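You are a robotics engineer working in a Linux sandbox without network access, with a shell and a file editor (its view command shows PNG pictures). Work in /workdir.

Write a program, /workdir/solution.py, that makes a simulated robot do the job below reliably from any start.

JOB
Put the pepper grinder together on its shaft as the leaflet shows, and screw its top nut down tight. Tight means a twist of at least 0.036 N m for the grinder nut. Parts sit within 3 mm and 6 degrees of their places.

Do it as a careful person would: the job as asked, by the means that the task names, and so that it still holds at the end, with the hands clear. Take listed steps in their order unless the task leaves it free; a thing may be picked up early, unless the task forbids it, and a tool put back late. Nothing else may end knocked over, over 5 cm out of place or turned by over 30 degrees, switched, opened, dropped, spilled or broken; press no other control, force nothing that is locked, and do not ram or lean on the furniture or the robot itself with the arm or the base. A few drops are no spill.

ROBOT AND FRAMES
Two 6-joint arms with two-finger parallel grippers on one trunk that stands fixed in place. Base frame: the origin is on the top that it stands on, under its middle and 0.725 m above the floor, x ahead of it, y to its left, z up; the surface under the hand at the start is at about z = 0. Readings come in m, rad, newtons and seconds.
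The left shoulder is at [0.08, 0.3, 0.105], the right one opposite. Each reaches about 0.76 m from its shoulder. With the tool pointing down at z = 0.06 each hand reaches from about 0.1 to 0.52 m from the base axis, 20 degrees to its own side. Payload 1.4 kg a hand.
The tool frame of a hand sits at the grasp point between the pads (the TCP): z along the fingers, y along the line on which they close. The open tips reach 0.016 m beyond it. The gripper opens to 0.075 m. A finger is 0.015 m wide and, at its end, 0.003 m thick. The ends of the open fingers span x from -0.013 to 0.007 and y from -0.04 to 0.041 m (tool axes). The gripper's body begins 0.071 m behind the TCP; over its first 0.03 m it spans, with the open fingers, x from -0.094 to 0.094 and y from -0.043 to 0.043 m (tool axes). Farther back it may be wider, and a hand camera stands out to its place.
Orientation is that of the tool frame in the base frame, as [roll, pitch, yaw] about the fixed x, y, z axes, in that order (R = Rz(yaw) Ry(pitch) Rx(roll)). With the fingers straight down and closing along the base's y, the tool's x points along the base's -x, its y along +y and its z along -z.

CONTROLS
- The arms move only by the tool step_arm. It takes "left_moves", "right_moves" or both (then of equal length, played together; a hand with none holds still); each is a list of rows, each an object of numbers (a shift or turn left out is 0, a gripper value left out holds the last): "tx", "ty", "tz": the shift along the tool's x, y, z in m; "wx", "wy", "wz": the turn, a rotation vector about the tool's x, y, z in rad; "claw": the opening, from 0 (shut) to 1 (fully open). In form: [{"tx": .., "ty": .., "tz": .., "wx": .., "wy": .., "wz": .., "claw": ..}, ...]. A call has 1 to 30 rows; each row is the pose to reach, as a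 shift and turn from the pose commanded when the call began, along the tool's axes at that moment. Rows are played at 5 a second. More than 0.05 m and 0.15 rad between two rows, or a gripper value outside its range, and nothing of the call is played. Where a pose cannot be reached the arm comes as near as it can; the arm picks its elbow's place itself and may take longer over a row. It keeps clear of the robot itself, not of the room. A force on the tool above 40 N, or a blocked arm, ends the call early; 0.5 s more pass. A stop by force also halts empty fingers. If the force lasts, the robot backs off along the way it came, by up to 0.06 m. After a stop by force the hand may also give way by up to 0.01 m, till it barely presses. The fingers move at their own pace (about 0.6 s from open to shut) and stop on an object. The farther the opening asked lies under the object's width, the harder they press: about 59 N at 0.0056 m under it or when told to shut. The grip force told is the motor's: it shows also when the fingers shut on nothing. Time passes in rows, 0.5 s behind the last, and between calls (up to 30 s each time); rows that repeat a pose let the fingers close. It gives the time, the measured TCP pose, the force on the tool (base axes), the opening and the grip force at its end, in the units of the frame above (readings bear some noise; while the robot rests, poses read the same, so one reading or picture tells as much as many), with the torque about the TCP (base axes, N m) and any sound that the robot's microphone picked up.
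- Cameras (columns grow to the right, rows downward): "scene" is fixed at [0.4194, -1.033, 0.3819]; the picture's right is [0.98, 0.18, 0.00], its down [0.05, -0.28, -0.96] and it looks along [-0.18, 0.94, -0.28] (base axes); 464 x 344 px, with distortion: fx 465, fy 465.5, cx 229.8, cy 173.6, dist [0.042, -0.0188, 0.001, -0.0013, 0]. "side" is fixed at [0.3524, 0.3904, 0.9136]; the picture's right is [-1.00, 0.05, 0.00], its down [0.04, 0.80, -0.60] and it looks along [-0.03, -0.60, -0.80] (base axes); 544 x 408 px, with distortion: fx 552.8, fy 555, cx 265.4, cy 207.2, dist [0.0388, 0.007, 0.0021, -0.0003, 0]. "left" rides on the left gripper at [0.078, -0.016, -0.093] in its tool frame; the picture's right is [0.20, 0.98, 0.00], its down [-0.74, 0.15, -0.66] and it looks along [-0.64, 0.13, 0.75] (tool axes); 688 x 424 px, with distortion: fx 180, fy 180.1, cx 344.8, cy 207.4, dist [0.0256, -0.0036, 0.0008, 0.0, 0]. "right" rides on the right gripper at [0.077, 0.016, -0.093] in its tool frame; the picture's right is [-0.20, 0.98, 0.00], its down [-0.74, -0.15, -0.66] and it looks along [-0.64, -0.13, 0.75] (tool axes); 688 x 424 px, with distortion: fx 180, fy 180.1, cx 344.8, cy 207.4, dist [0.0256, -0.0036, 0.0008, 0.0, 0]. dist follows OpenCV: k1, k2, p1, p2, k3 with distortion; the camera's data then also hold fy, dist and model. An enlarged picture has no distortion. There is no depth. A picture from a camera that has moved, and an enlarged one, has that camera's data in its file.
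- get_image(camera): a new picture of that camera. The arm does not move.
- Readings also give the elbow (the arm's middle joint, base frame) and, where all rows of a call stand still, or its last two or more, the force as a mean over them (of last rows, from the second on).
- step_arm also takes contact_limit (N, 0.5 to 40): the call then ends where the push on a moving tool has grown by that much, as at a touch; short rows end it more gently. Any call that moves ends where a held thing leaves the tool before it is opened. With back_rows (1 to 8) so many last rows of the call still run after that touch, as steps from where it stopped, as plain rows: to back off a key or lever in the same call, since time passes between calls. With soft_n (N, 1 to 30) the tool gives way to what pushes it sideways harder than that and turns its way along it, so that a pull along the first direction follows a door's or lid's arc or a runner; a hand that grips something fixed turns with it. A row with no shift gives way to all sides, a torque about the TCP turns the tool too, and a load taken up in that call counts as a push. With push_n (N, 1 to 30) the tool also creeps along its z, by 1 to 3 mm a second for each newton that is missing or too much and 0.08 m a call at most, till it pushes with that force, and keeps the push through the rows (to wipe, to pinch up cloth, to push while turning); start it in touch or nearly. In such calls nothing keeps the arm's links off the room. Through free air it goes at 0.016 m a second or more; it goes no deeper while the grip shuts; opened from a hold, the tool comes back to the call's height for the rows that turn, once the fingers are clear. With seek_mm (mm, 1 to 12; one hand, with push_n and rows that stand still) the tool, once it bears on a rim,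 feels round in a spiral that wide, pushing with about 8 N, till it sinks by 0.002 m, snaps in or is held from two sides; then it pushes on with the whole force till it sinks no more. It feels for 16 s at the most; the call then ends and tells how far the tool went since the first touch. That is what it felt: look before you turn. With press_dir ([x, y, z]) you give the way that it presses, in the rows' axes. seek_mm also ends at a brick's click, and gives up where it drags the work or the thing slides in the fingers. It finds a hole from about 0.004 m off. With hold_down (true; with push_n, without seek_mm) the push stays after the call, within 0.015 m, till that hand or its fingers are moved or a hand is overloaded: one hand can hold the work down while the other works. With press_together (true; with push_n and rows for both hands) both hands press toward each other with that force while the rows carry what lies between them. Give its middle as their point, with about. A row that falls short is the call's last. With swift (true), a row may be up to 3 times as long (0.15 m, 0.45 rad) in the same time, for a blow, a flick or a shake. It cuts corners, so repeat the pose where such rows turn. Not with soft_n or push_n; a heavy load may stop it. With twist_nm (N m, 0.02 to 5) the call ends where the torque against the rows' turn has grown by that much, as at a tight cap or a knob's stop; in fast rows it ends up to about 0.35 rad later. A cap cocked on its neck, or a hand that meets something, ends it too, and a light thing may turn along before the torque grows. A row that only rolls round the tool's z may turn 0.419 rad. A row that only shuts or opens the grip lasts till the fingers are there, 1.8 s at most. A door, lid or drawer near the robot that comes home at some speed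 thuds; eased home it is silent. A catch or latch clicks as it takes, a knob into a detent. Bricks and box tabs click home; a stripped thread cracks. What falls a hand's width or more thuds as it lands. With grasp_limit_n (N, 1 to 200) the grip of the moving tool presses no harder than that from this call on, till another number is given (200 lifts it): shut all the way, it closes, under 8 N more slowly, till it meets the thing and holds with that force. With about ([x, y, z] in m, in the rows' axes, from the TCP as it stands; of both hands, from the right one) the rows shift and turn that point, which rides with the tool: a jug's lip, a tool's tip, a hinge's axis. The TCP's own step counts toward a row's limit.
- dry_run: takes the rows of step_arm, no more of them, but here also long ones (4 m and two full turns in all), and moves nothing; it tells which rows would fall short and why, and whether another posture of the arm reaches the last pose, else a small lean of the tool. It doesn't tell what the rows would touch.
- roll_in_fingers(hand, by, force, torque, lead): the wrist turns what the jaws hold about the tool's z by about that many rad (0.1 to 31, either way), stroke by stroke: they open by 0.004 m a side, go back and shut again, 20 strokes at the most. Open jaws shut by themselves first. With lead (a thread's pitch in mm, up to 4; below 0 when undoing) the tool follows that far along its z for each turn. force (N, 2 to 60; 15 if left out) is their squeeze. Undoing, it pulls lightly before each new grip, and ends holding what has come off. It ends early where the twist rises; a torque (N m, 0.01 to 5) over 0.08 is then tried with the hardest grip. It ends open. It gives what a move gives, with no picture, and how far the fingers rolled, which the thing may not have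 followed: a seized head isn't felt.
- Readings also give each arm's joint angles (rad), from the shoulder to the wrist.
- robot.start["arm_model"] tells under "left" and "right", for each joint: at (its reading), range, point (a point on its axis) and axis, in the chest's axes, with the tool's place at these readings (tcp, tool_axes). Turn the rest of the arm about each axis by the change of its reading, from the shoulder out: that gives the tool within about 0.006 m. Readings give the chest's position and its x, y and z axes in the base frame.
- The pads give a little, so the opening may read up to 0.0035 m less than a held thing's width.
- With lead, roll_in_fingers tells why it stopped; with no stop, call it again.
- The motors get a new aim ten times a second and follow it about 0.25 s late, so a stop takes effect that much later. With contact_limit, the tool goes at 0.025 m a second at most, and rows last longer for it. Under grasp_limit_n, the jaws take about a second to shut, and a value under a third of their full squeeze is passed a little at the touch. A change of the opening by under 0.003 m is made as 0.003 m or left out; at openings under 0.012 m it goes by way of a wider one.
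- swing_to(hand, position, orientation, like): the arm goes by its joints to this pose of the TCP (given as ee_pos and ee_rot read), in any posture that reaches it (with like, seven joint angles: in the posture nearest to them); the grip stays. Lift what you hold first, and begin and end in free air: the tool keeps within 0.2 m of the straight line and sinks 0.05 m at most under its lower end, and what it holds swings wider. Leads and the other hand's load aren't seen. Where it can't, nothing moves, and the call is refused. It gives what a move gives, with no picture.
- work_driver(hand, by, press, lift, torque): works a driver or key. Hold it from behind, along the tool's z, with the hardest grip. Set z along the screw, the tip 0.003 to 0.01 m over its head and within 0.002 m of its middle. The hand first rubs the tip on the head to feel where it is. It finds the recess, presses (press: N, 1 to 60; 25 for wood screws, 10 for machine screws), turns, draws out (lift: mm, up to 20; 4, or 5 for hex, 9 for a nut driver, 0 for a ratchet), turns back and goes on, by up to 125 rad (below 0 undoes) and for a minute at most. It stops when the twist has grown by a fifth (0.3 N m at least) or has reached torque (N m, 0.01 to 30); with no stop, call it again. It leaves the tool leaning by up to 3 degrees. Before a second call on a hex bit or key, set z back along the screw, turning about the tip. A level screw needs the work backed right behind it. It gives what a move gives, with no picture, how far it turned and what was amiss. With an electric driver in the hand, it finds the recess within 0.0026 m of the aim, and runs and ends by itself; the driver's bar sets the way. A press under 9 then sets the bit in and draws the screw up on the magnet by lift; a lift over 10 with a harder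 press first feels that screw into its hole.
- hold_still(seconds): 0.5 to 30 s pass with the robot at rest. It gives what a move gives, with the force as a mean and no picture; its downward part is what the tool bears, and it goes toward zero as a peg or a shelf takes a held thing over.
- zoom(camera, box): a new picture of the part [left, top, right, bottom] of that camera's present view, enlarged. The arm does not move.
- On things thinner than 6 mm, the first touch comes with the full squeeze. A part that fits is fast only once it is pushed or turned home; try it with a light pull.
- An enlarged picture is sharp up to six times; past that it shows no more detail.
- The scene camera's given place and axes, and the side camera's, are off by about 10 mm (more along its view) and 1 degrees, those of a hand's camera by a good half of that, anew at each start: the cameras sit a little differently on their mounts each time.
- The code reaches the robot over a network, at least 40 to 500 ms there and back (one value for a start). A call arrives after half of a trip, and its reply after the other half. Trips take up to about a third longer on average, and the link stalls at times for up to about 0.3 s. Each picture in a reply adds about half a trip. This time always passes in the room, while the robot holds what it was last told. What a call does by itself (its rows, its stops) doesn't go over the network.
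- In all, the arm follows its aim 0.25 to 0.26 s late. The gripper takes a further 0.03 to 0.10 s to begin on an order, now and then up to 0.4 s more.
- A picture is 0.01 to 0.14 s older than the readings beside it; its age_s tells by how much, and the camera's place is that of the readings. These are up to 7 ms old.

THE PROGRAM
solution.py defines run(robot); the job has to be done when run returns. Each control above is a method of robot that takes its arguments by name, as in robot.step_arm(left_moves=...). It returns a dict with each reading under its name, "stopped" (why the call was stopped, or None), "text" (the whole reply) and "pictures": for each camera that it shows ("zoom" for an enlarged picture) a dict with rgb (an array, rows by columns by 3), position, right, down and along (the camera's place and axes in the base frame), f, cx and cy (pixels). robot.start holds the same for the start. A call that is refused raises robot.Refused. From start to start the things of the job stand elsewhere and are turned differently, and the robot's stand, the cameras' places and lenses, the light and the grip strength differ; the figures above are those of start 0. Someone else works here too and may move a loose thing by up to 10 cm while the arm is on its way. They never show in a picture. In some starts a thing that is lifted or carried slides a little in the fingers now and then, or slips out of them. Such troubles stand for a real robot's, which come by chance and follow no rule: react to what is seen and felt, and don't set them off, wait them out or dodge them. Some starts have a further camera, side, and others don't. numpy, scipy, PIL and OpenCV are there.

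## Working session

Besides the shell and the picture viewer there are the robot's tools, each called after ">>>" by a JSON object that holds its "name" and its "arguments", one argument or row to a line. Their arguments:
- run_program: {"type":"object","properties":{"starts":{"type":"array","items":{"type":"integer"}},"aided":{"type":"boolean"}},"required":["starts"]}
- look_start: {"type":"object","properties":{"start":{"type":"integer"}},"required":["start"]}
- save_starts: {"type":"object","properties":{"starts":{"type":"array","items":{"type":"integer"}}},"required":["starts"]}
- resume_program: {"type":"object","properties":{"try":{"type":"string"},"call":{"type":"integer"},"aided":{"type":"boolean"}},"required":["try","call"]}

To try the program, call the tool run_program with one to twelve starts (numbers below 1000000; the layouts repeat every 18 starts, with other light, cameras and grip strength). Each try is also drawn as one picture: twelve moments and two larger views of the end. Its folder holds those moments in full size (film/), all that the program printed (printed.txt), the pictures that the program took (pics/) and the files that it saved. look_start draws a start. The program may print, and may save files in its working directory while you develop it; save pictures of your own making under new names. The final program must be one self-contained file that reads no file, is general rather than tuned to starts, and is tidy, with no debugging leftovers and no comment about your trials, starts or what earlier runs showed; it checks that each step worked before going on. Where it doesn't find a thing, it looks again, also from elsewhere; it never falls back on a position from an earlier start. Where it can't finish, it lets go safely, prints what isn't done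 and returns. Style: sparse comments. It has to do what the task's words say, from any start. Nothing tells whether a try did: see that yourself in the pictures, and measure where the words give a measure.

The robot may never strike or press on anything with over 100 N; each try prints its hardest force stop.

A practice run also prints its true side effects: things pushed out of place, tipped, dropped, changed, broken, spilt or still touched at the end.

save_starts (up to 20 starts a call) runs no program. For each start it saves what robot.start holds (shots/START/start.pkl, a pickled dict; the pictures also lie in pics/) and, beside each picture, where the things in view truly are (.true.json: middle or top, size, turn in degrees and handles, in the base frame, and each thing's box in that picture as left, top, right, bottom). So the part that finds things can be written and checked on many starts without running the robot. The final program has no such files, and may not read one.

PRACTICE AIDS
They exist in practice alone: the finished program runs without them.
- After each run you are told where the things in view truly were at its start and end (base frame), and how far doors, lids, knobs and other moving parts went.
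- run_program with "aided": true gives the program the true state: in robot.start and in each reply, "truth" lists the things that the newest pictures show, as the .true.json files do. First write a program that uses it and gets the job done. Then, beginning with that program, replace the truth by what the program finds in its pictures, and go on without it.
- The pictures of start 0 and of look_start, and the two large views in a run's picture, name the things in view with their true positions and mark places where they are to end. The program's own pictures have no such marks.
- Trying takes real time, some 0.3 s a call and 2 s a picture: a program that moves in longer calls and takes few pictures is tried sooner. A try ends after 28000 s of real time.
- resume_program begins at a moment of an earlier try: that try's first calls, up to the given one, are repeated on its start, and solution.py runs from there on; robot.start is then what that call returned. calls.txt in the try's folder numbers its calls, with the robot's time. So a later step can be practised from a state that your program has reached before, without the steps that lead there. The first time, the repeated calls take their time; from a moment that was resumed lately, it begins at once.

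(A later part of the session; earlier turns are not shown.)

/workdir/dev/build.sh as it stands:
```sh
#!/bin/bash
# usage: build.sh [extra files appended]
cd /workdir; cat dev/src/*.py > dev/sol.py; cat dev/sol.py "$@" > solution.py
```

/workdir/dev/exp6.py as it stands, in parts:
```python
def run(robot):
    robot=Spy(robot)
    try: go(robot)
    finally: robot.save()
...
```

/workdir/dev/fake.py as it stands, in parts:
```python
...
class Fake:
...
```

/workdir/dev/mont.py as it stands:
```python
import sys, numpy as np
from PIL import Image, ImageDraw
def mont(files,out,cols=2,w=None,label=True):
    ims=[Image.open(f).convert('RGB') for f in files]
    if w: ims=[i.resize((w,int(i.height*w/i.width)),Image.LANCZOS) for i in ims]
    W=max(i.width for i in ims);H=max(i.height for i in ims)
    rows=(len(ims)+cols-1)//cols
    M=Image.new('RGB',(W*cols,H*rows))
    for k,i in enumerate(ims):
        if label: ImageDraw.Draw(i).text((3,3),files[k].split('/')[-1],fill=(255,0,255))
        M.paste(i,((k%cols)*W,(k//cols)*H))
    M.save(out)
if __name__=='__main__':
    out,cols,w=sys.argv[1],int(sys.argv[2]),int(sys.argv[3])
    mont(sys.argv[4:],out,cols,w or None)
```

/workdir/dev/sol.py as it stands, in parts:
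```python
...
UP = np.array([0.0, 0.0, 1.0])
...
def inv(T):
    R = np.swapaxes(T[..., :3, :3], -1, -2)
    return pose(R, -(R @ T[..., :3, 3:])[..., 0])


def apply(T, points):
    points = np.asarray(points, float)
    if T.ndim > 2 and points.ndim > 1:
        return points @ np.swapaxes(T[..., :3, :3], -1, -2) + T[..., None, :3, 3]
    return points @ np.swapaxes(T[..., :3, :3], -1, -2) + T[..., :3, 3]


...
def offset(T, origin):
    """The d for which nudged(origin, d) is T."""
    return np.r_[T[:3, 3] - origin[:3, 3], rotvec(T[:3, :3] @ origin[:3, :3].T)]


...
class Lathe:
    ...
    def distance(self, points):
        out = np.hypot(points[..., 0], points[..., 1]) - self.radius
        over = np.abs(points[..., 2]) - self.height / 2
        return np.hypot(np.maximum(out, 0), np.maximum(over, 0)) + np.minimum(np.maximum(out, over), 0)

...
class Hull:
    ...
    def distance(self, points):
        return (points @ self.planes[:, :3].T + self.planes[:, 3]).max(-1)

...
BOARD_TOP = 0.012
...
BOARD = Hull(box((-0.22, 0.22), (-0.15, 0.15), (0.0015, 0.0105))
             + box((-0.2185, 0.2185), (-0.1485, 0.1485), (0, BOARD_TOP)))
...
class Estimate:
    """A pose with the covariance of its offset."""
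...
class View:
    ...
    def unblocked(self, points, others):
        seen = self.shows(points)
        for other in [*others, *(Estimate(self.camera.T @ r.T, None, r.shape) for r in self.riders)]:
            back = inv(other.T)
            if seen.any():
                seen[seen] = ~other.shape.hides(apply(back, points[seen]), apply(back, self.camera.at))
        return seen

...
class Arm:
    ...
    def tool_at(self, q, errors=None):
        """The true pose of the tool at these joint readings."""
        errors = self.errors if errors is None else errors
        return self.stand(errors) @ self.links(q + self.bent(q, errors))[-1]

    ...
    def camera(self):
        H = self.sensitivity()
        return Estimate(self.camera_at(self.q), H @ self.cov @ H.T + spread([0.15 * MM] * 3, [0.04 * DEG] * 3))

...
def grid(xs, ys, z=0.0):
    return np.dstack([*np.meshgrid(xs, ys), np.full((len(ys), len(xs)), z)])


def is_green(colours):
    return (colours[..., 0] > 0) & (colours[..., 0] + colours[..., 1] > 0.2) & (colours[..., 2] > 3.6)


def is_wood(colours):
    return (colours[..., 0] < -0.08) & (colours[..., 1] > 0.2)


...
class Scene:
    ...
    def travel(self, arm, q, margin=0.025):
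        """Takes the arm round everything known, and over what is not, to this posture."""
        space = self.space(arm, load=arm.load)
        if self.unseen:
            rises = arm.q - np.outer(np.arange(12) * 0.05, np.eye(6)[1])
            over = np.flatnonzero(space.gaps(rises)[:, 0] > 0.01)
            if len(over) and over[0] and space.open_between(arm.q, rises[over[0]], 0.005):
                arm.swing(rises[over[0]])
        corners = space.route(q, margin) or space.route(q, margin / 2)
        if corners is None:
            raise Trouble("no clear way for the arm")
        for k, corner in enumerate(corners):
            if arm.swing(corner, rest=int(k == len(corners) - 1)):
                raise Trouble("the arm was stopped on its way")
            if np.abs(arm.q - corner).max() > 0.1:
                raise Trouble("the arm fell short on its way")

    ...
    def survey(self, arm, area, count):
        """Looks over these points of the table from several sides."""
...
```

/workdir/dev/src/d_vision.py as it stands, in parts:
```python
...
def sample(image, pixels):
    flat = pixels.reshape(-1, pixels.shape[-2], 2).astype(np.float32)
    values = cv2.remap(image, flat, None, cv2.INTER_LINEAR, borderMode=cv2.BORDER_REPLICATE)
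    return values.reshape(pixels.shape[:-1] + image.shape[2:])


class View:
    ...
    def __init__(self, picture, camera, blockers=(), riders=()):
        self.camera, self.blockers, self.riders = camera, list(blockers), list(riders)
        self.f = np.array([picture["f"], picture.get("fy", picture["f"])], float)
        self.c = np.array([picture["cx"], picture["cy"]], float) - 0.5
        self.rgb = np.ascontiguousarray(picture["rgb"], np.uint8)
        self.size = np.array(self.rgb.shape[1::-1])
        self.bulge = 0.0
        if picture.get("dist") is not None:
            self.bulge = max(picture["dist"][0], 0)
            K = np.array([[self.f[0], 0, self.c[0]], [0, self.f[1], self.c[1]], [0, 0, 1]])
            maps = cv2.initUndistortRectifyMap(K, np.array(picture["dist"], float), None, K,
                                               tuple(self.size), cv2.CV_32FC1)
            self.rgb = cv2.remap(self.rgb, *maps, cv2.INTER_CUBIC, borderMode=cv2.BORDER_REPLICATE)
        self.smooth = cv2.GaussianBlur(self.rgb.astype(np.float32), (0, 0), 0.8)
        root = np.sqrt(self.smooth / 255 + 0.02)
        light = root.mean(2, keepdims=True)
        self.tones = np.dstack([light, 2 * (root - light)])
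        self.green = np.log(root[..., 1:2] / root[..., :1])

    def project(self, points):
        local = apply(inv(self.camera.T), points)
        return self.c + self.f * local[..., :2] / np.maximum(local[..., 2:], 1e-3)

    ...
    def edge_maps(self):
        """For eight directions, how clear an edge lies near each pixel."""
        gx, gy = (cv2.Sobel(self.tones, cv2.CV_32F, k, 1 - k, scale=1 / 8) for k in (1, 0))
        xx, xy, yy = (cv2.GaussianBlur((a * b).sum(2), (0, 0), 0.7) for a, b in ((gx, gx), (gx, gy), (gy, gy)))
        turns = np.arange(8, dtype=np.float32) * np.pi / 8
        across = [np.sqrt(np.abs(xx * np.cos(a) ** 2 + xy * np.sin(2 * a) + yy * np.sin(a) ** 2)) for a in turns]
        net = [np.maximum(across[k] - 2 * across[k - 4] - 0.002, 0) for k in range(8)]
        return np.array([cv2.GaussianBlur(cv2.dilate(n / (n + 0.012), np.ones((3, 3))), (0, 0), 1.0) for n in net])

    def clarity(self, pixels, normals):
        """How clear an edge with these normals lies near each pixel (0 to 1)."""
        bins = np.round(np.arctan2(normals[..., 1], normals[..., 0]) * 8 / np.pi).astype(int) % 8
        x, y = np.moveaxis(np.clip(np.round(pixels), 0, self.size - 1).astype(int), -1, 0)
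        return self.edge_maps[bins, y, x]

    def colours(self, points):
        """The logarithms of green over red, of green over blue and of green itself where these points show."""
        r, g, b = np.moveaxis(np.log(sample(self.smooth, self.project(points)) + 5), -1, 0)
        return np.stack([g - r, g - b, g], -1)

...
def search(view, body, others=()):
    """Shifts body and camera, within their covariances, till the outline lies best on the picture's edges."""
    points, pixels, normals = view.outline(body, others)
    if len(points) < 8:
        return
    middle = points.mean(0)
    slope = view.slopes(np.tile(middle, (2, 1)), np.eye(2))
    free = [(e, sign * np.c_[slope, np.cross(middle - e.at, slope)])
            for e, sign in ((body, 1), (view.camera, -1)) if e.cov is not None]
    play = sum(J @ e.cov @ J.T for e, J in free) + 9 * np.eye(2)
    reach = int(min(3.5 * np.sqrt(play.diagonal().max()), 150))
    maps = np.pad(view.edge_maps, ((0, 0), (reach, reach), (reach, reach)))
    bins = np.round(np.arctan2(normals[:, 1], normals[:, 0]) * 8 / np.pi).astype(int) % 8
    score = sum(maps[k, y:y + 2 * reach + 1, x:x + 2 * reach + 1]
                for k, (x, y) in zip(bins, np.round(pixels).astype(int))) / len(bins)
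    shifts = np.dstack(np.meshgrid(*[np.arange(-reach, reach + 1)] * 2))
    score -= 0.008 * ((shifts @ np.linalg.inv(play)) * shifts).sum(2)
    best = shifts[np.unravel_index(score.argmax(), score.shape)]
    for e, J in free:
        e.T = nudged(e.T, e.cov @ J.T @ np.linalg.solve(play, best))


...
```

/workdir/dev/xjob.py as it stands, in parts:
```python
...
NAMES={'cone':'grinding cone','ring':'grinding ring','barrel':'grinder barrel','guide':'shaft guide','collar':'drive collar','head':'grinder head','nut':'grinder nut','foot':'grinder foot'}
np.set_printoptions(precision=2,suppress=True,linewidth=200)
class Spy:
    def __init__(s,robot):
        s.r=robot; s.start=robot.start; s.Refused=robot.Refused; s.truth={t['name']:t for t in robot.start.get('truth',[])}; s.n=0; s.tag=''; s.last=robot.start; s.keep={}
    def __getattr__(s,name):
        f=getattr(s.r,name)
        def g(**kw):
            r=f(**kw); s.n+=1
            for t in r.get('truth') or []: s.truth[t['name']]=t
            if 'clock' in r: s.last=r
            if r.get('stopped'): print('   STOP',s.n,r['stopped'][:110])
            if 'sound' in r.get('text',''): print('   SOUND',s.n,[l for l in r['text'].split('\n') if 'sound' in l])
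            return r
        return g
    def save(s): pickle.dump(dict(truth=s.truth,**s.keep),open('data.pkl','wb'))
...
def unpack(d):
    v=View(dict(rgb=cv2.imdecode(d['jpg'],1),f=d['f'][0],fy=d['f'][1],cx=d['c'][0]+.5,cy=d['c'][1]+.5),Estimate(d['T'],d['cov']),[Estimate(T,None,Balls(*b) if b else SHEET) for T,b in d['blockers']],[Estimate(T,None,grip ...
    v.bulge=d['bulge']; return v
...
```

```bash
cd /workdir && cat > dev/mem.py <<'E'
import sys,resource,os,tracemalloc,io,contextlib
sys.path.insert(0,'dev'); sys.path.insert(0,'.')
import fake, solution as S
print('base',resource.getrusage(resource.RUSAGE_SELF).ru_maxrss/1024)
def wrap(o,n):
    f=getattr(o,n)
    def g(*a,**k):
        c,_=tracemalloc.get_traced_memory(); tracemalloc.reset_peak(); r=f(*a,**k); c2,p=tracemalloc.get_traced_memory(); P[n]=max(P.get(n,(0,0)),(round((p-c)/1e6),round(c2/1e6))); return r
    setattr(o,n,g)
P={}
for o,n in ((S,'find_board'),(S,'find_leaflet'),(S.Scene,'sights'),(S.Scene,'viewpoints'),(S.Space,'route'),(S,'fit')): wrap(o,n)
tracemalloc.start(); f=fake.Fake(0); os.chdir('/tmp')
with contextlib.redirect_stdout(io.StringIO()): S.run(f)
print(P,'peak',resource.getrusage(resource.RUSAGE_SELF).ru_maxrss/1024)
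E
python dev/mem.py; ls -la runs/016_start0/data.pkl
```

```text
base 97.09765625
{'fit': (4, 198), 'find_board': (5, 37), 'find_leaflet': (143, 167), 'viewpoints': (29, 188), 'sights': (30, 91), 'route': (27, 188)} peak 366.8515625
-rw-r--r-- 1 agent agent 14822606 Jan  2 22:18 runs/016_start0/data.pkl
```

```bash
cd /workdir
python - <<'E'
s=open('dev/src/d_vision.py').read()
s=s.replace('''        self.smooth = cv2.GaussianBlur(self.rgb.astype(np.float32), (0, 0), 0.8)
        root = np.sqrt(self.smooth / 255 + 0.02)
''','''        root = np.sqrt(cv2.GaussianBlur(self.rgb.astype(np.float32), (0, 0), 0.8) / 255 + 0.02)
''')
s=s.replace('''        return np.array([cv2.GaussianBlur(cv2.dilate(n / (n + 0.012), np.ones((3, 3))), (0, 0), 1.0) for n in net])''','''        near = [cv2.GaussianBlur(cv2.dilate(n / (n + 0.012), np.ones((3, 3))), (0, 0), 1.0) for n in net]
        return (255 * np.array(near)).astype(np.uint8)''')
s=s.replace("return self.edge_maps[bins, y, x]","return self.edge_maps[bins, y, x] / np.float32(255)")
s=s.replace("np.log(sample(self.smooth, self.project(points)) + 5)","np.log(sample(cv2.blur(self.rgb, (2, 2)), self.project(points) + 0.5) + np.float32(5))")
s=s.replace('''    score = sum(maps[k, y:y + 2 * reach + 1, x:x + 2 * reach + 1]
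                for k, (x, y) in zip(bins, np.round(pixels).astype(int))) / len(bins)
''','''    score = sum((maps[k, y:y + 2 * reach + 1, x:x + 2 * reach + 1] for k, (x, y) in zip(bins, np.round(pixels).astype(int))),
                np.int32(0)) / (255 * len(bins))
''')
open('dev/src/d_vision.py','w').write(s)
s=open('dev/xjob.py').read()
s=s.replace("class Spy:","LOG=open('log.txt','w')\ndef log(*a): print(*a,file=LOG,flush=True)\nclass Spy:").replace("print('   STOP'","log('   STOP'").replace("print('   SOUND'","log('   SOUND'")
open('dev/xjob.py','w').write(s)
s=open('dev/exp6.py').read().replace('print(','log(')
open('dev/exp6.py','w').write(s)
E
dev/build.sh dev/xjob.py dev/exp6.py; python dev/mem.py; rm -f log.txt; python dev/t9.py 0 1 2
```

```text
base 97.453125
{'fit': (4, 100), 'find_board': (5, 25), 'find_leaflet': (117, 80), 'viewpoints': (29, 93), 'sights': (30, 52), 'route': (27, 93)} peak 293.4375
0 board  -9.7   6.1   0.2 sc 0.81/173 ri 0.81/182 le 0.00/  0 si 0.82/186 leaf   3.7   0.0  -0.2 t 2.2 
1 board   4.5  -7.9  -0.4 sc 0.66/ 94 ri 0.82/155 le 0.00/  0 si 0.80/133 leaf  -0.2  -0.9   0.0 t 2.2 
2 board  -5.9   5.6   0.1 sc 0.77/153 ri 0.86/170 le 0.00/  0 si 0.85/188 leaf   1.6   1.3   0.0 t 2.0 
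```

>>> {"name": "run_program", "arguments": {
  "starts": [12,31,14,33,16,35,43,49],
  "aided": true
}}

```text
start 12: the program ran to its end; ended at 119 s after 75 calls; force stops 0; side effects: none; picture: runs/017_start12/film.png
truly, at the start (base frame, m): grinding cone middle [0.472, -0.352, 0.015], turned -46.0 degrees; grinding ring middle [0.509, -0.249, 0.021], turned -157.0 degrees; grinder barrel middle [0.306, 0.076, 0.05], turned -116.0 degrees; shaft guide middle [0.298, -0.221, 0.02], turned -68.0 degrees; drive collar middle [0.406, -0.204, 0.02], turned -85.0 degrees; grinder head middle [0.437, -0.081, 0.028], turned -168.0 degrees; grinder nut middle [0.232, -0.198, 0.021], turned -46.0 degrees; grinder foot middle [0.368, -0.127, 0.08], turned -45.0 degrees; grinder board middle [0.361, -0.134, 0.006], turned -45.0 degrees; grinder leaflet middle [0.587, 0.033, 0.133], turned -42.0 degrees; utility room door lever middle [0.451, 0.585, 0.296], turned to -0.0 degrees (shut 0.0, open 40.0)
truly, at the end (base frame, m): grinding cone middle [0.472, -0.352, 0.015], turned -46.0 degrees; grinding ring middle [0.509, -0.249, 0.021], turned -157.0 degrees; grinder barrel middle [0.306, 0.076, 0.05], turned -116.0 degrees; shaft guide middle [0.298, -0.221, 0.02], turned -68.0 degrees; drive collar middle [0.406, -0.204, 0.02], turned -85.0 degrees; grinder head middle [0.437, -0.081, 0.028], turned -168.0 degrees; grinder nut middle [0.232, -0.198, 0.021], turned -46.0 degrees; grinder foot middle [0.368, -0.127, 0.08], turned -45.0 degrees; grinder board middle [0.361, -0.134, 0.006], turned -45.0 degrees; grinder leaflet middle [0.587, 0.033, 0.133], turned -42.0 degrees; utility room door lever middle [0.451, 0.585, 0.296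], turned to -0.0 degrees (shut 0.0, open 40.0)
truly, parts that move: utility room door lever turns from 0 (shut) to 40 (open) degrees: -0 at the start, -0 to -0 on the way, -0 at the end

start 31: the program ran to its end; ended at 105 s after 71 calls; force stops 0; side effects: none; picture: runs/017_start31/film.png
truly, at the start (base frame, m): grinding cone middle [0.278, -0.021, 0.022], turned 29.0 degrees; grinding ring middle [0.551, 0.035, 0.021], turned -104.0 degrees; grinder barrel middle [0.407, 0.148, 0.05], turned -142.0 degrees; shaft guide middle [0.537, -0.102, 0.015], turned -146.0 degrees; drive collar middle [0.338, 0.07, 0.02], turned 36.0 degrees; grinder head middle [0.633, 0.189, 0.028], turned -112.0 degrees; grinder nut middle [0.411, -0.118, 0.009], turned -132.0 degrees; grinder leaflet middle [0.487, 0.346, 0.133], turned -1.0 degrees; grinder foot middle [0.45, 0.07, 0.08], turned 0.0 degrees; grinder board middle [0.45, 0.06, 0.006], turned 0.0 degrees
truly, at the end (base frame, m): grinding cone middle [0.278, -0.021, 0.022], turned 29.0 degrees; grinding ring middle [0.551, 0.035, 0.021], turned -104.0 degrees; grinder barrel middle [0.407, 0.148, 0.05], turned -142.0 degrees; shaft guide middle [0.537, -0.102, 0.015], turned -146.0 degrees; drive collar middle [0.338, 0.07, 0.02], turned 36.0 degrees; grinder head middle [0.633, 0.189, 0.028], turned -112.0 degrees; grinder nut middle [0.411, -0.118, 0.009], turned -132.0 degrees; grinder leaflet middle [0.487, 0.346, 0.133], turned -1.0 degrees; grinder foot middle [0.45, 0.07, 0.08], turned 0.0 degrees; grinder board middle [0.45, 0.06, 0.006], turned 0.0 degrees

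start 14: the program ran to its end; ended at 97 s after 70 calls; force stops 0; side effects: none; picture: runs/017_start14/film.png
truly, at the start (base frame, m): grinding cone middle [0.219, -0.019, 0.022], turned 98.0 degrees; grinding ring middle [0.425, 0.183, 0.021], turned -5.0 degrees; grinder barrel middle [0.177, 0.155, 0.05], turned -76.0 degrees; shaft guide middle [0.363, -0.031, 0.02], turned 50.0 degrees; drive collar middle [0.244, 0.226, 0.008], turned 0.0 degrees; grinder head middle [0.268, 0.059, 0.028], turned -17.0 degrees; grinder nut middle [0.598, -0.056, 0.009], turned -101.0 degrees; grinder leaflet middle [0.354, 0.343, 0.133], turned -2.0 degrees; grinder board middle [0.35, 0.06, 0.006], turned 0.0 degrees; grinder foot middle [0.35, 0.07, 0.08], turned 0.0 degrees; utility room door lever middle [-0.094, 0.633, 0.296], turned to -0.0 degrees (shut 0.0, open 40.0)
truly, at the end (base frame, m): grinding cone middle [0.219, -0.019, 0.022], turned 98.0 degrees; grinding ring middle [0.425, 0.183, 0.021], turned -5.0 degrees; grinder barrel middle [0.177, 0.155, 0.05], turned -76.0 degrees; shaft guide middle [0.363, -0.031, 0.02], turned 50.0 degrees; drive collar middle [0.244, 0.226, 0.008], turned 0.0 degrees; grinder head middle [0.268, 0.059, 0.028], turned -17.0 degrees; grinder nut middle [0.598, -0.056, 0.009], turned -101.0 degrees; grinder leaflet middle [0.354, 0.343, 0.133], turned -2.0 degrees; grinder foot middle [0.35, 0.07, 0.08], turned 0.0 degrees; grinder board middle [0.35, 0.06, 0.006], turned 0.0 degrees; utility room door lever middle [-0.094, 0.633, 0.296], turned to -0.0 degrees (shut 0.0, open 40.0)
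truly, parts that move: utility room door lever turns from 0 (shut) to 40 (open) degrees: -0 at the start, -0 to -0 on the way, -0 at the end

start 33: the program ran to its end; ended at 111 s after 70 calls; force stops 0; side effects: none; picture: runs/017_start33/film.png
truly, at the start (base frame, m): grinding cone middle [0.324, -0.344, 0.022], turned -151.0 degrees; grinding ring middle [0.59, -0.21, 0.017], turned -44.0 degrees; grinder barrel middle [0.309, -0.111, 0.05], turned 174.0 degrees; shaft guide middle [0.349, -0.401, 0.02], turned -45.0 degrees; drive collar middle [0.351, 0.01, 0.02], turned -93.0 degrees; grinder head middle [0.527, -0.243, 0.028], turned 133.0 degrees; grinder nut middle [0.215, -0.126, 0.021], turned -175.0 degrees; grinder foot middle [0.368, -0.198, 0.08], turned -45.0 degrees; grinder board middle [0.361, -0.205, 0.006], turned -45.0 degrees; grinder leaflet middle [0.562, -0.004, 0.133], turned -45.0 degrees
truly, at the end (base frame, m): grinding cone middle [0.324, -0.344, 0.022], turned -151.0 degrees; grinding ring middle [0.59, -0.21, 0.017], turned -44.0 degrees; grinder barrel middle [0.309, -0.111, 0.05], turned 174.0 degrees; shaft guide middle [0.349, -0.401, 0.02], turned -45.0 degrees; drive collar middle [0.351, 0.01, 0.02], turned -93.0 degrees; grinder head middle [0.527, -0.243, 0.028], turned 133.0 degrees; grinder nut middle [0.215, -0.126, 0.021], turned -175.0 degrees; grinder foot middle [0.368, -0.198, 0.08], turned -45.0 degrees; grinder board middle [0.361, -0.205, 0.006], turned -45.0 degrees; grinder leaflet middle [0.562, -0.004, 0.133], turned -45.0 degrees
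truly, parts that move: utility room door lever turns from 0 (shut) to 40 (open) degrees: -0 at the start, -0 to -0 on the way, -0 at the end

start 16: the program ran to its end; ended at 100 s after 72 calls; force stops 0; side effects: none; picture: runs/017_start16/film.png
truly, at the start (base frame, m): grinding cone middle [0.466, -0.366, 0.022], turned -105.0 degrees; grinding ring middle [0.518, -0.33, 0.021], turned 57.0 degrees; grinder barrel middle [0.263, 0.01, 0.026], turned -140.0 degrees; shaft guide middle [0.332, -0.272, 0.02], turned 99.0 degrees; drive collar middle [0.515, -0.26, 0.02], turned 87.0 degrees; grinder head middle [0.59, -0.224, 0.028], turned 59.0 degrees; grinder nut middle [0.276, -0.181, 0.021], turned 5.0 degrees; grinder foot middle [0.438, -0.198, 0.08], turned -45.0 degrees; grinder board middle [0.431, -0.205, 0.006], turned -45.0 degrees; grinder leaflet middle [0.669, -0.058, 0.133], turned -45.0 degrees
truly, at the end (base frame, m): grinding cone middle [0.466, -0.366, 0.022], turned -105.0 degrees; grinding ring middle [0.518, -0.33, 0.021], turned 57.0 degrees; grinder barrel middle [0.263, 0.01, 0.026], turned -140.0 degrees; shaft guide middle [0.332, -0.272, 0.02], turned 99.0 degrees; drive collar middle [0.515, -0.26, 0.02], turned 87.0 degrees; grinder head middle [0.59, -0.224, 0.028], turned 59.0 degrees; grinder nut middle [0.276, -0.181, 0.021], turned 5.0 degrees; grinder foot middle [0.438, -0.198, 0.08], turned -45.0 degrees; grinder board middle [0.431, -0.205, 0.006], turned -45.0 degrees; grinder leaflet middle [0.669, -0.058, 0.133], turned -45.0 degrees
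truly, parts that move: utility room door lever turns from 0 (shut) to 40 (open) degrees: -0 at the start, -0 to -0 on the way, -0 at the end

start 35: the program ran to its end; ended at 111 s after 69 calls; force stops 0; side effects: none; picture: runs/017_start35/film.png
truly, at the start (base frame, m): grinding cone middle [0.3, -0.106, 0.01], turned 139.0 degrees; grinding ring middle [0.27, 0.157, 0.021], turned 17.0 degrees; grinder barrel middle [0.246, 0.051, 0.05], turned 75.0 degrees; shaft guide middle [0.48, -0.08, 0.02], turned -140.0 degrees; drive collar middle [0.292, 0.107, 0.02], turned 18.0 degrees; grinder head middle [0.521, 0.183, 0.028], turned -28.0 degrees; grinder nut middle [0.375, -0.023, 0.021], turned -126.0 degrees; grinder leaflet middle [0.415, 0.353, 0.133], turned -1.0 degrees; grinder foot middle [0.35, 0.07, 0.08], turned 0.0 degrees; grinder board middle [0.35, 0.06, 0.006], turned 0.0 degrees
truly, at the end (base frame, m): grinding cone middle [0.3, -0.106, 0.01], turned 139.0 degrees; grinding ring middle [0.27, 0.157, 0.021], turned 17.0 degrees; grinder barrel middle [0.246, 0.051, 0.05], turned 75.0 degrees; shaft guide middle [0.48, -0.08, 0.02], turned -140.0 degrees; drive collar middle [0.292, 0.107, 0.02], turned 18.0 degrees; grinder head middle [0.521, 0.183, 0.028], turned -28.0 degrees; grinder nut middle [0.375, -0.023, 0.021], turned -126.0 degrees; grinder leaflet middle [0.415, 0.353, 0.133], turned -1.0 degrees; grinder foot middle [0.35, 0.07, 0.08], turned 0.0 degrees; grinder board middle [0.35, 0.06, 0.006], turned 0.0 degrees

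start 43: the program crashed; ended at 30 s after 14 calls; force stops 0; side effects: none; picture: runs/017_start43/film.png
truly, at the start (base frame, m): grinding cone middle [0.279, -0.202, 0.022], turned -124.0 degrees; grinding ring middle [0.5, -0.153, 0.021], turned 28.0 degrees; grinder barrel middle [0.457, -0.078, 0.05], turned 86.0 degrees; shaft guide middle [0.394, -0.316, 0.02], turned 13.0 degrees; drive collar middle [0.412, 0.017, 0.02], turned -31.0 degrees; grinder head middle [0.313, -0.078, 0.028], turned 156.0 degrees; grinder nut middle [0.499, -0.408, 0.009], turned -95.0 degrees; grinder foot middle [0.403, -0.163, 0.08], turned -45.0 degrees; grinder board middle [0.396, -0.17, 0.006], turned -45.0 degrees; grinder leaflet middle [0.541, 0.068, 0.133], turned -44.0 degrees; box leaflet middle [0.268, 0.346, -0.212], turned -45.0 degrees
truly, at the end (base frame, m): grinding cone middle [0.279, -0.202, 0.022], turned -124.0 degrees; grinding ring middle [0.5, -0.153, 0.021], turned 28.0 degrees; grinder barrel middle [0.457, -0.078, 0.05], turned 86.0 degrees; shaft guide middle [0.394, -0.316, 0.02], turned 13.0 degrees; drive collar middle [0.412, 0.017, 0.02], turned -31.0 degrees; grinder head middle [0.313, -0.078, 0.028], turned 156.0 degrees; grinder nut middle [0.499, -0.408, 0.009], turned -95.0 degrees; grinder leaflet middle [0.541, 0.068, 0.133], turned -44.0 degrees; grinder foot middle [0.403, -0.163, 0.08], turned -45.0 degrees; grinder board middle [0.396, -0.17, 0.006], turned -45.0 degrees; box leaflet middle [0.268, 0.346, -0.212], turned -45.0 degrees
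truly, parts that move: utility room door lever turns from 0 (shut) to 40 (open) degrees: -0 at the start, -0 to -0 on the way, -0 at the end
Traceback (most recent call last):
  File "solution.py", line 1119, in run
    try: go(robot)
         ~~^^^^^^^
  File "solution.py", line 1126, in go
    V=sc.survey(arm,area,6); K['survey']=[pack(v) for v in V]
  File "solution.py", line 1009, in survey
    self.travel(arm, q[best], 0.03)
    ~~~~~~~~~~~^^^^^^^^^^^^^^^^^^^^
  File "solution.py", line 938, in travel
    raise Trouble("the arm fell short on its way")
<run_path>.Trouble: the arm fell short on its way

start 49: the program ran to its end; ended at 94 s after 68 calls; force stops 0; side effects: none; picture: runs/017_start49/film.png
truly, at the start (base frame, m): grinding cone middle [0.278, -0.021, 0.022], turned 29.0 degrees; grinding ring middle [0.551, 0.035, 0.021], turned -104.0 degrees; grinder barrel middle [0.407, 0.148, 0.05], turned -142.0 degrees; shaft guide middle [0.537, -0.102, 0.015], turned -146.0 degrees; drive collar middle [0.338, 0.07, 0.02], turned 36.0 degrees; grinder head middle [0.633, 0.189, 0.028], turned -112.0 degrees; grinder nut middle [0.411, -0.118, 0.009], turned -132.0 degrees; grinder leaflet middle [0.487, 0.346, 0.133], turned -1.0 degrees; grinder foot middle [0.45, 0.07, 0.08], turned 0.0 degrees; grinder board middle [0.45, 0.06, 0.006], turned 0.0 degrees
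truly, at the end (base frame, m): grinding cone middle [0.278, -0.021, 0.022], turned 29.0 degrees; grinding ring middle [0.551, 0.035, 0.021], turned -104.0 degrees; grinder barrel middle [0.407, 0.148, 0.05], turned -142.0 degrees; shaft guide middle [0.537, -0.102, 0.015], turned -146.0 degrees; drive collar middle [0.338, 0.07, 0.02], turned 36.0 degrees; grinder head middle [0.633, 0.189, 0.028], turned -112.0 degrees; grinder nut middle [0.411, -0.118, 0.009], turned -132.0 degrees; grinder leaflet middle [0.487, 0.346, 0.133], turned -1.0 degrees; grinder foot middle [0.45, 0.07, 0.08], turned 0.0 degrees; grinder board middle [0.45, 0.06, 0.006], turned 0.0 degrees
```

```bash
cd /workdir && cat runs/017_start43/calls.txt | cut -c1-200; cat runs/017_start43/log.txt; ls runs/017_start43/film; python dev/mont.py dev/m.png 3 500 $(ls runs/017_start43/film/*.png | tail -6)
```

```text
1 3.7 s step_arm
2 5.3 s step_arm
3 8.1 s step_arm
4 8.5 s get_image
5 12.0 s step_arm
6 12.4 s get_image
7 13.9 s step_arm
8 16.8 s step_arm
9 17.2 s get_image
10 20.5 s step_arm
11 20.8 s get_image
12 24.5 s step_arm
13 24.8 s get_image
14 29.8 s step_arm
00_0s.png
01_5s.png
02_5s.png
03_12s.png
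04_12s.png
05_17s.png
06_17s.png
07_24s.png
08_24s.png
09_30s.png
10_30s.png
11_30s.png
```

View /workdir/dev/m.png

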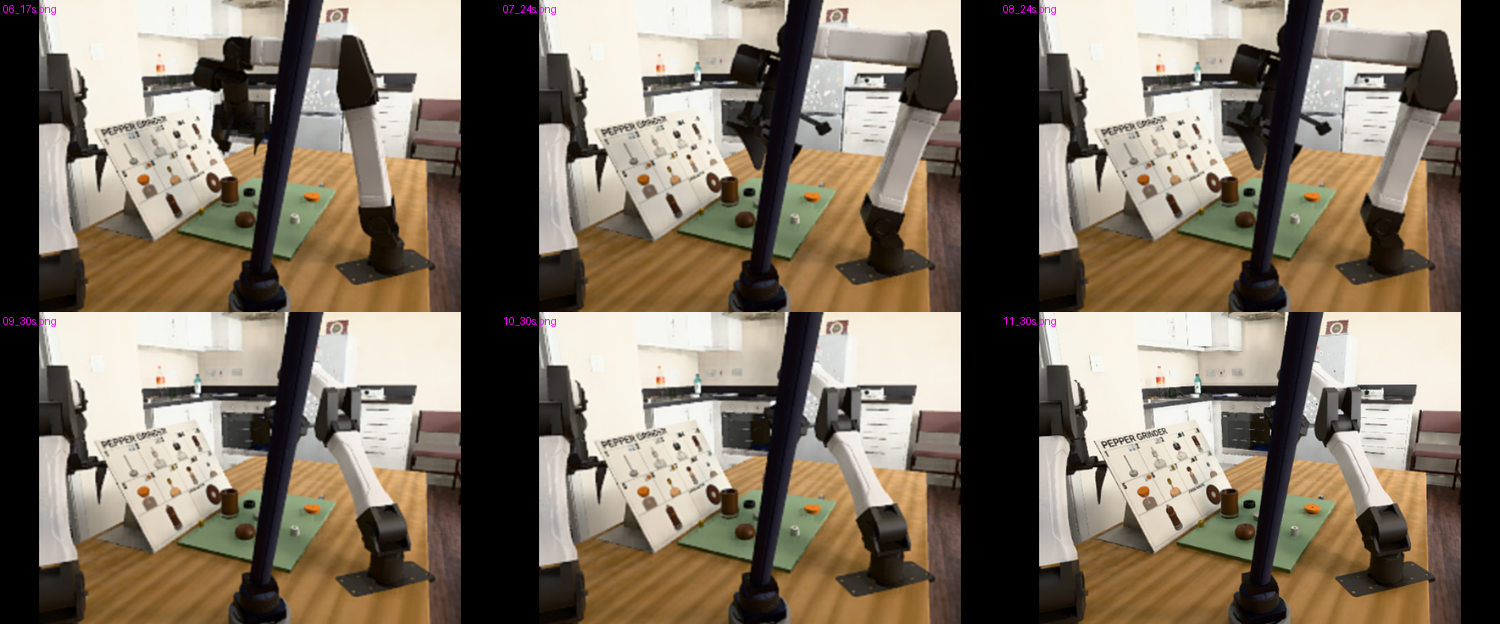

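```bash
cd /workdir && python - <<'E'
s=open('dev/src/g_scene.py').read()
s=s.replace('''            if np.abs(arm.q - corner).max() > 0.1:
''','''            if np.abs(offset(arm.tool, arm.tool_at(corner)) / ([0.02] * 3 + [0.12] * 3)).max() > 1:
''')
open('dev/src/g_scene.py','w').write(s)
E
cat > dev/src/g1_find.py <<'E'


def oddness(view):
    """For each pixel, how unlike both board and table it looks: about 1 on a part."""
    r, g, b = cv2.split(np.log(cv2.GaussianBlur(view.rgb.astype(np.float32), (0, 0), 0.7) + 5))
    colours = np.dstack([g - r, g - b, g])
    scaled = colours / np.float32([0.2, 0.33, 0.8])
    grounds, density = [], 0
    for plain in (is_green(colours), is_wood(colours) & (g > 4.2) & (colours[..., 0] > -0.45)):
        for _ in range(2):
            weight = np.dstack([scaled * plain[..., None], plain]).astype(np.float32)
            local = cv2.GaussianBlur(weight, (0, 0), 7) + 0.01 * weight.mean((0, 1)) + 1e-9
            ground = local[..., :3] / local[..., 3:]
            plain = plain & (np.linalg.norm(scaled - ground, axis=2) < 0.45)
        grounds.append(ground)
        density = density + cv2.GaussianBlur(plain.astype(np.float32), (0, 0), 14)
    span = grounds[1] - grounds[0]
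    mix = np.clip(((scaled - grounds[0]) * span).sum(2) / ((span * span).sum(2) + 1e-6), 0, 1)
    return np.minimum(np.linalg.norm(scaled - grounds[0] - mix[..., None] * span, axis=2), 1) ** 2


def spots(views, board, known=()):
    """Places where something stands out from board and table, the likeliest first."""
    cell = 0.002
    points = apply(board.T, grid(np.arange(-0.5, 0.5, cell), np.arange(-0.45, 0.45, cell)))
    points[..., 2] = 0.009 + BOARD_TOP * (BOARD.distance(apply(inv(board.T), points) + 0.005 * UP) < 0)
    total, weights = np.zeros(points.shape[:2]), np.full(points.shape[:2], 0.1)
    for view in views:
        coarse = points[::3, ::3]
        seen = view.unblocked(coarse.reshape(-1, 3), [*view.blockers, *known]).reshape(coarse.shape[:2])
        seen = np.kron(ndimage.binary_erosion(seen), np.ones((3, 3)))[:len(points), :points.shape[1]]
        sight = view.camera.at - points
        weight = seen * sight[..., 2] * 0.09 / np.linalg.norm(sight, axis=2) ** 3
        total += weight * sample(oddness(view), view.project(points))
        weights += weight
    odd = total / weights
    blobs = np.maximum(*(ndimage.gaussian_filter(odd, s) - ndimage.gaussian_filter(odd, 3 * s) for s in (2.2, 6)))
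    peaks = (blobs == ndimage.maximum_filter(blobs, 13)) & (blobs > 0.08)
    spots.debug = odd, blobs, weights
    order = np.argsort(-blobs[peaks])
    return points[peaks][order], blobs[peaks][order]
E
dev/build.sh dev/xjob.py; cat > dev/ds.py <<'E'
import sys,os; sys.path.insert(0,'dev')
src=open('dev/sol.py').read()+open('dev/xjob.py').read().replace("LOG=open('log.txt','w')","LOG=None")
exec(compile(src,'solx','exec'))
import dbg, glob
def sets(which=None):
    for f in sorted(glob.glob('runs/01[67]_start*/data.pkl'),key=lambda f:int(f.split('start')[1].split('/')[0])%18):
        i=int(f.split('start')[1].split('/')[0])
        if which and i not in which: continue
        D=pickle.load(open(f,'rb'))
        if 'close' not in D: continue
        D['B']=Estimate(D['board'],None,BOARD); D['P']={n:apply(D['M'],D['truth'][v]['centre']) for n,v in NAMES.items() if v in D['truth']}; D['i']=i
        yield D
E
cat > dev/t10.py <<'E'
from ds import *
ims=[]
for D in sets([int(x) for x in sys.argv[1:]]):
    V=[unpack(v) for v in D['survey']]; t=time.time()
    for v in V: v.blockers[-1].T=D['leaflet']
    S,sc=spots(V,D['B']); odd,blobs,w=spots.debug
    out=[]
    for n,P in D['P'].items():
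        d=np.linalg.norm((S-P)[:,:2],axis=1); k=d.argmin(); out.append('%s %d:%.2f/%2.0f'%(n[:3],k,sc[k],d[k]*1e3))
    print(D['i'],len(S),' '.join(out),'t %.1f'%(time.time()-t))
    im=np.dstack([odd*255,odd*255,np.maximum(odd*255,(w<.3)*90)]).clip(0,255).astype(np.uint8)
    for k,p in enumerate(S):
        u=(apply(inv(D['board']),p)[:2]+[.5,.45])/.002; cv2.circle(im,tuple(u.astype(int)),8,(255,0,0),1)
    for n,p in D['P'].items():
        u=(apply(inv(D['board']),p)[:2]+[.5,.45])/.002; cv2.circle(im,tuple(u.astype(int)),2,(0,255,0),-1)
    cv2.putText(im,str(D['i']),(4,14),0,.5,(255,0,255)); ims.append(im)
dbg.grid(ims[:6],3,'dev/m.png')
E
python dev/t10.py
```

```text
0 69 con 12:0.42/ 4 rin 1:0.55/ 1 bar 3:0.51/ 5 gui 0:0.63/ 1 col 9:0.43/ 5 hea 4:0.51/ 7 nut 7:0.44/ 3 foo 2:0.53/ 3 t 1.2
19 50 con 4:0.49/ 2 rin 1:0.54/ 2 bar 7:0.41/ 6 gui 0:0.62/ 1 col 3:0.52/ 3 hea 6:0.44/17 nut 5:0.48/ 2 foo 2:0.52/ 6 t 1.2
2 52 con 5:0.44/ 3 rin 2:0.54/ 3 bar 4:0.47/ 4 gui 0:0.57/ 4 col 10:0.41/ 7 hea 14:0.37/19 nut 13:0.38/ 1 foo 1:0.57/ 3 t 1.3
21 50 con 5:0.46/ 3 rin 1:0.56/ 1 bar 7:0.42/39 gui 0:0.64/ 2 col 11:0.39/ 6 hea 15:0.38/19 nut 2:0.56/ 3 foo 3:0.53/ 4 t 1.3
4 69 con 8:0.39/ 3 rin 1:0.57/ 3 bar 3:0.51/ 2 gui 0:0.61/ 5 col 6:0.44/ 5 hea 4:0.51/11 nut 5:0.47/ 3 foo 2:0.55/ 2 t 1.3
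23 76 con 5:0.47/ 2 rin 6:0.46/10 bar 10:0.34/ 5 gui 0:0.61/ 2 col 3:0.52/ 5 hea 8:0.44/10 nut 2:0.54/ 3 foo 1:0.60/ 3 t 1.2
6 47 con 4:0.43/ 4 rin 1:0.53/ 1 bar 5:0.43/ 8 gui 0:0.59/ 2 col 18:0.31/ 2 hea 3:0.46/ 6 nut 7:0.41/ 2 foo 2:0.47/ 4 t 1.3
8 51 con 3:0.53/ 4 rin 0:0.60/ 1 bar 4:0.53/ 0 gui 1:0.58/ 2 col 17:0.35/ 4 hea 7:0.43/ 8 nut 5:0.48/ 1 foo 2:0.56/ 3 t 1.2
27 58 con 7:0.41/ 8 rin 1:0.56/ 1 bar 2:0.51/ 2 gui 0:0.58/ 4 col 17:0.34/10 hea 4:0.44/ 8 nut 12:0.38/ 3 foo 3:0.48/ 5 t 1.3
10 59 con 4:0.44/ 5 rin 5:0.41/ 1 bar 2:0.48/ 6 gui 0:0.63/ 1 col 3:0.45/ 3 hea 12:0.36/25 nut 1:0.56/ 2 foo 9:0.38/ 4 t 1.3
29 55 con 5:0.42/ 8 rin 1:0.57/ 1 bar 10:0.35/17 gui 0:0.62/ 1 col 4:0.42/ 3 hea 6:0.42/21 nut 14:0.31/ 3 foo 3:0.42/ 3 t 1.3
12 62 con 7:0.39/ 2 rin 1:0.58/ 3 bar 4:0.47/ 1 gui 0:0.62/ 2 col 9:0.36/ 4 hea 6:0.44/10 nut 2:0.55/ 2 foo 3:0.50/ 8 t 1.3
49 61 con 2:0.52/ 3 rin 0:0.60/ 1 bar 9:0.42/ 2 gui 1:0.54/ 5 col 12:0.40/ 6 hea 15:0.39/14 nut 6:0.46/ 7 foo 3:0.47/ 4 t 1.3
31 53 con 2:0.47/ 5 rin 0:0.60/ 1 bar 9:0.36/17 gui 4:0.44/17 col 5:0.44/ 6 hea 7:0.39/17 nut 6:0.44/ 5 foo 3:0.45/ 4 t 1.3
14 63 con 2:0.50/ 3 rin 1:0.53/ 3 bar 6:0.38/ 5 gui 5:0.42/ 3 col 16:0.33/11 hea 4:0.47/12 nut 15:0.33/ 8 foo 0:0.54/ 3 t 1.2
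33 86 con 4:0.46/ 8 rin 7:0.41/11 bar 3:0.50/ 1 gui 1:0.56/ 2 col 28:0.27/11 hea 6:0.43/ 6 nut 2:0.52/ 3 foo 0:0.59/ 2 t 1.2
16 64 con 4:0.45/ 6 rin 1:0.57/ 2 bar 17:0.32/22 gui 0:0.63/ 3 col 23:0.30/ 3 hea 9:0.37/10 nut 2:0.55/ 1 foo 3:0.49/ 6 t 1.3
35 39 con 6:0.39/ 2 rin 2:0.48/ 2 bar 1:0.50/ 7 gui 0:0.61/ 3 col 23:0.21/ 1 hea 7:0.39/17 nut 5:0.41/ 1 foo 3:0.43/ 3 t 1.2
```

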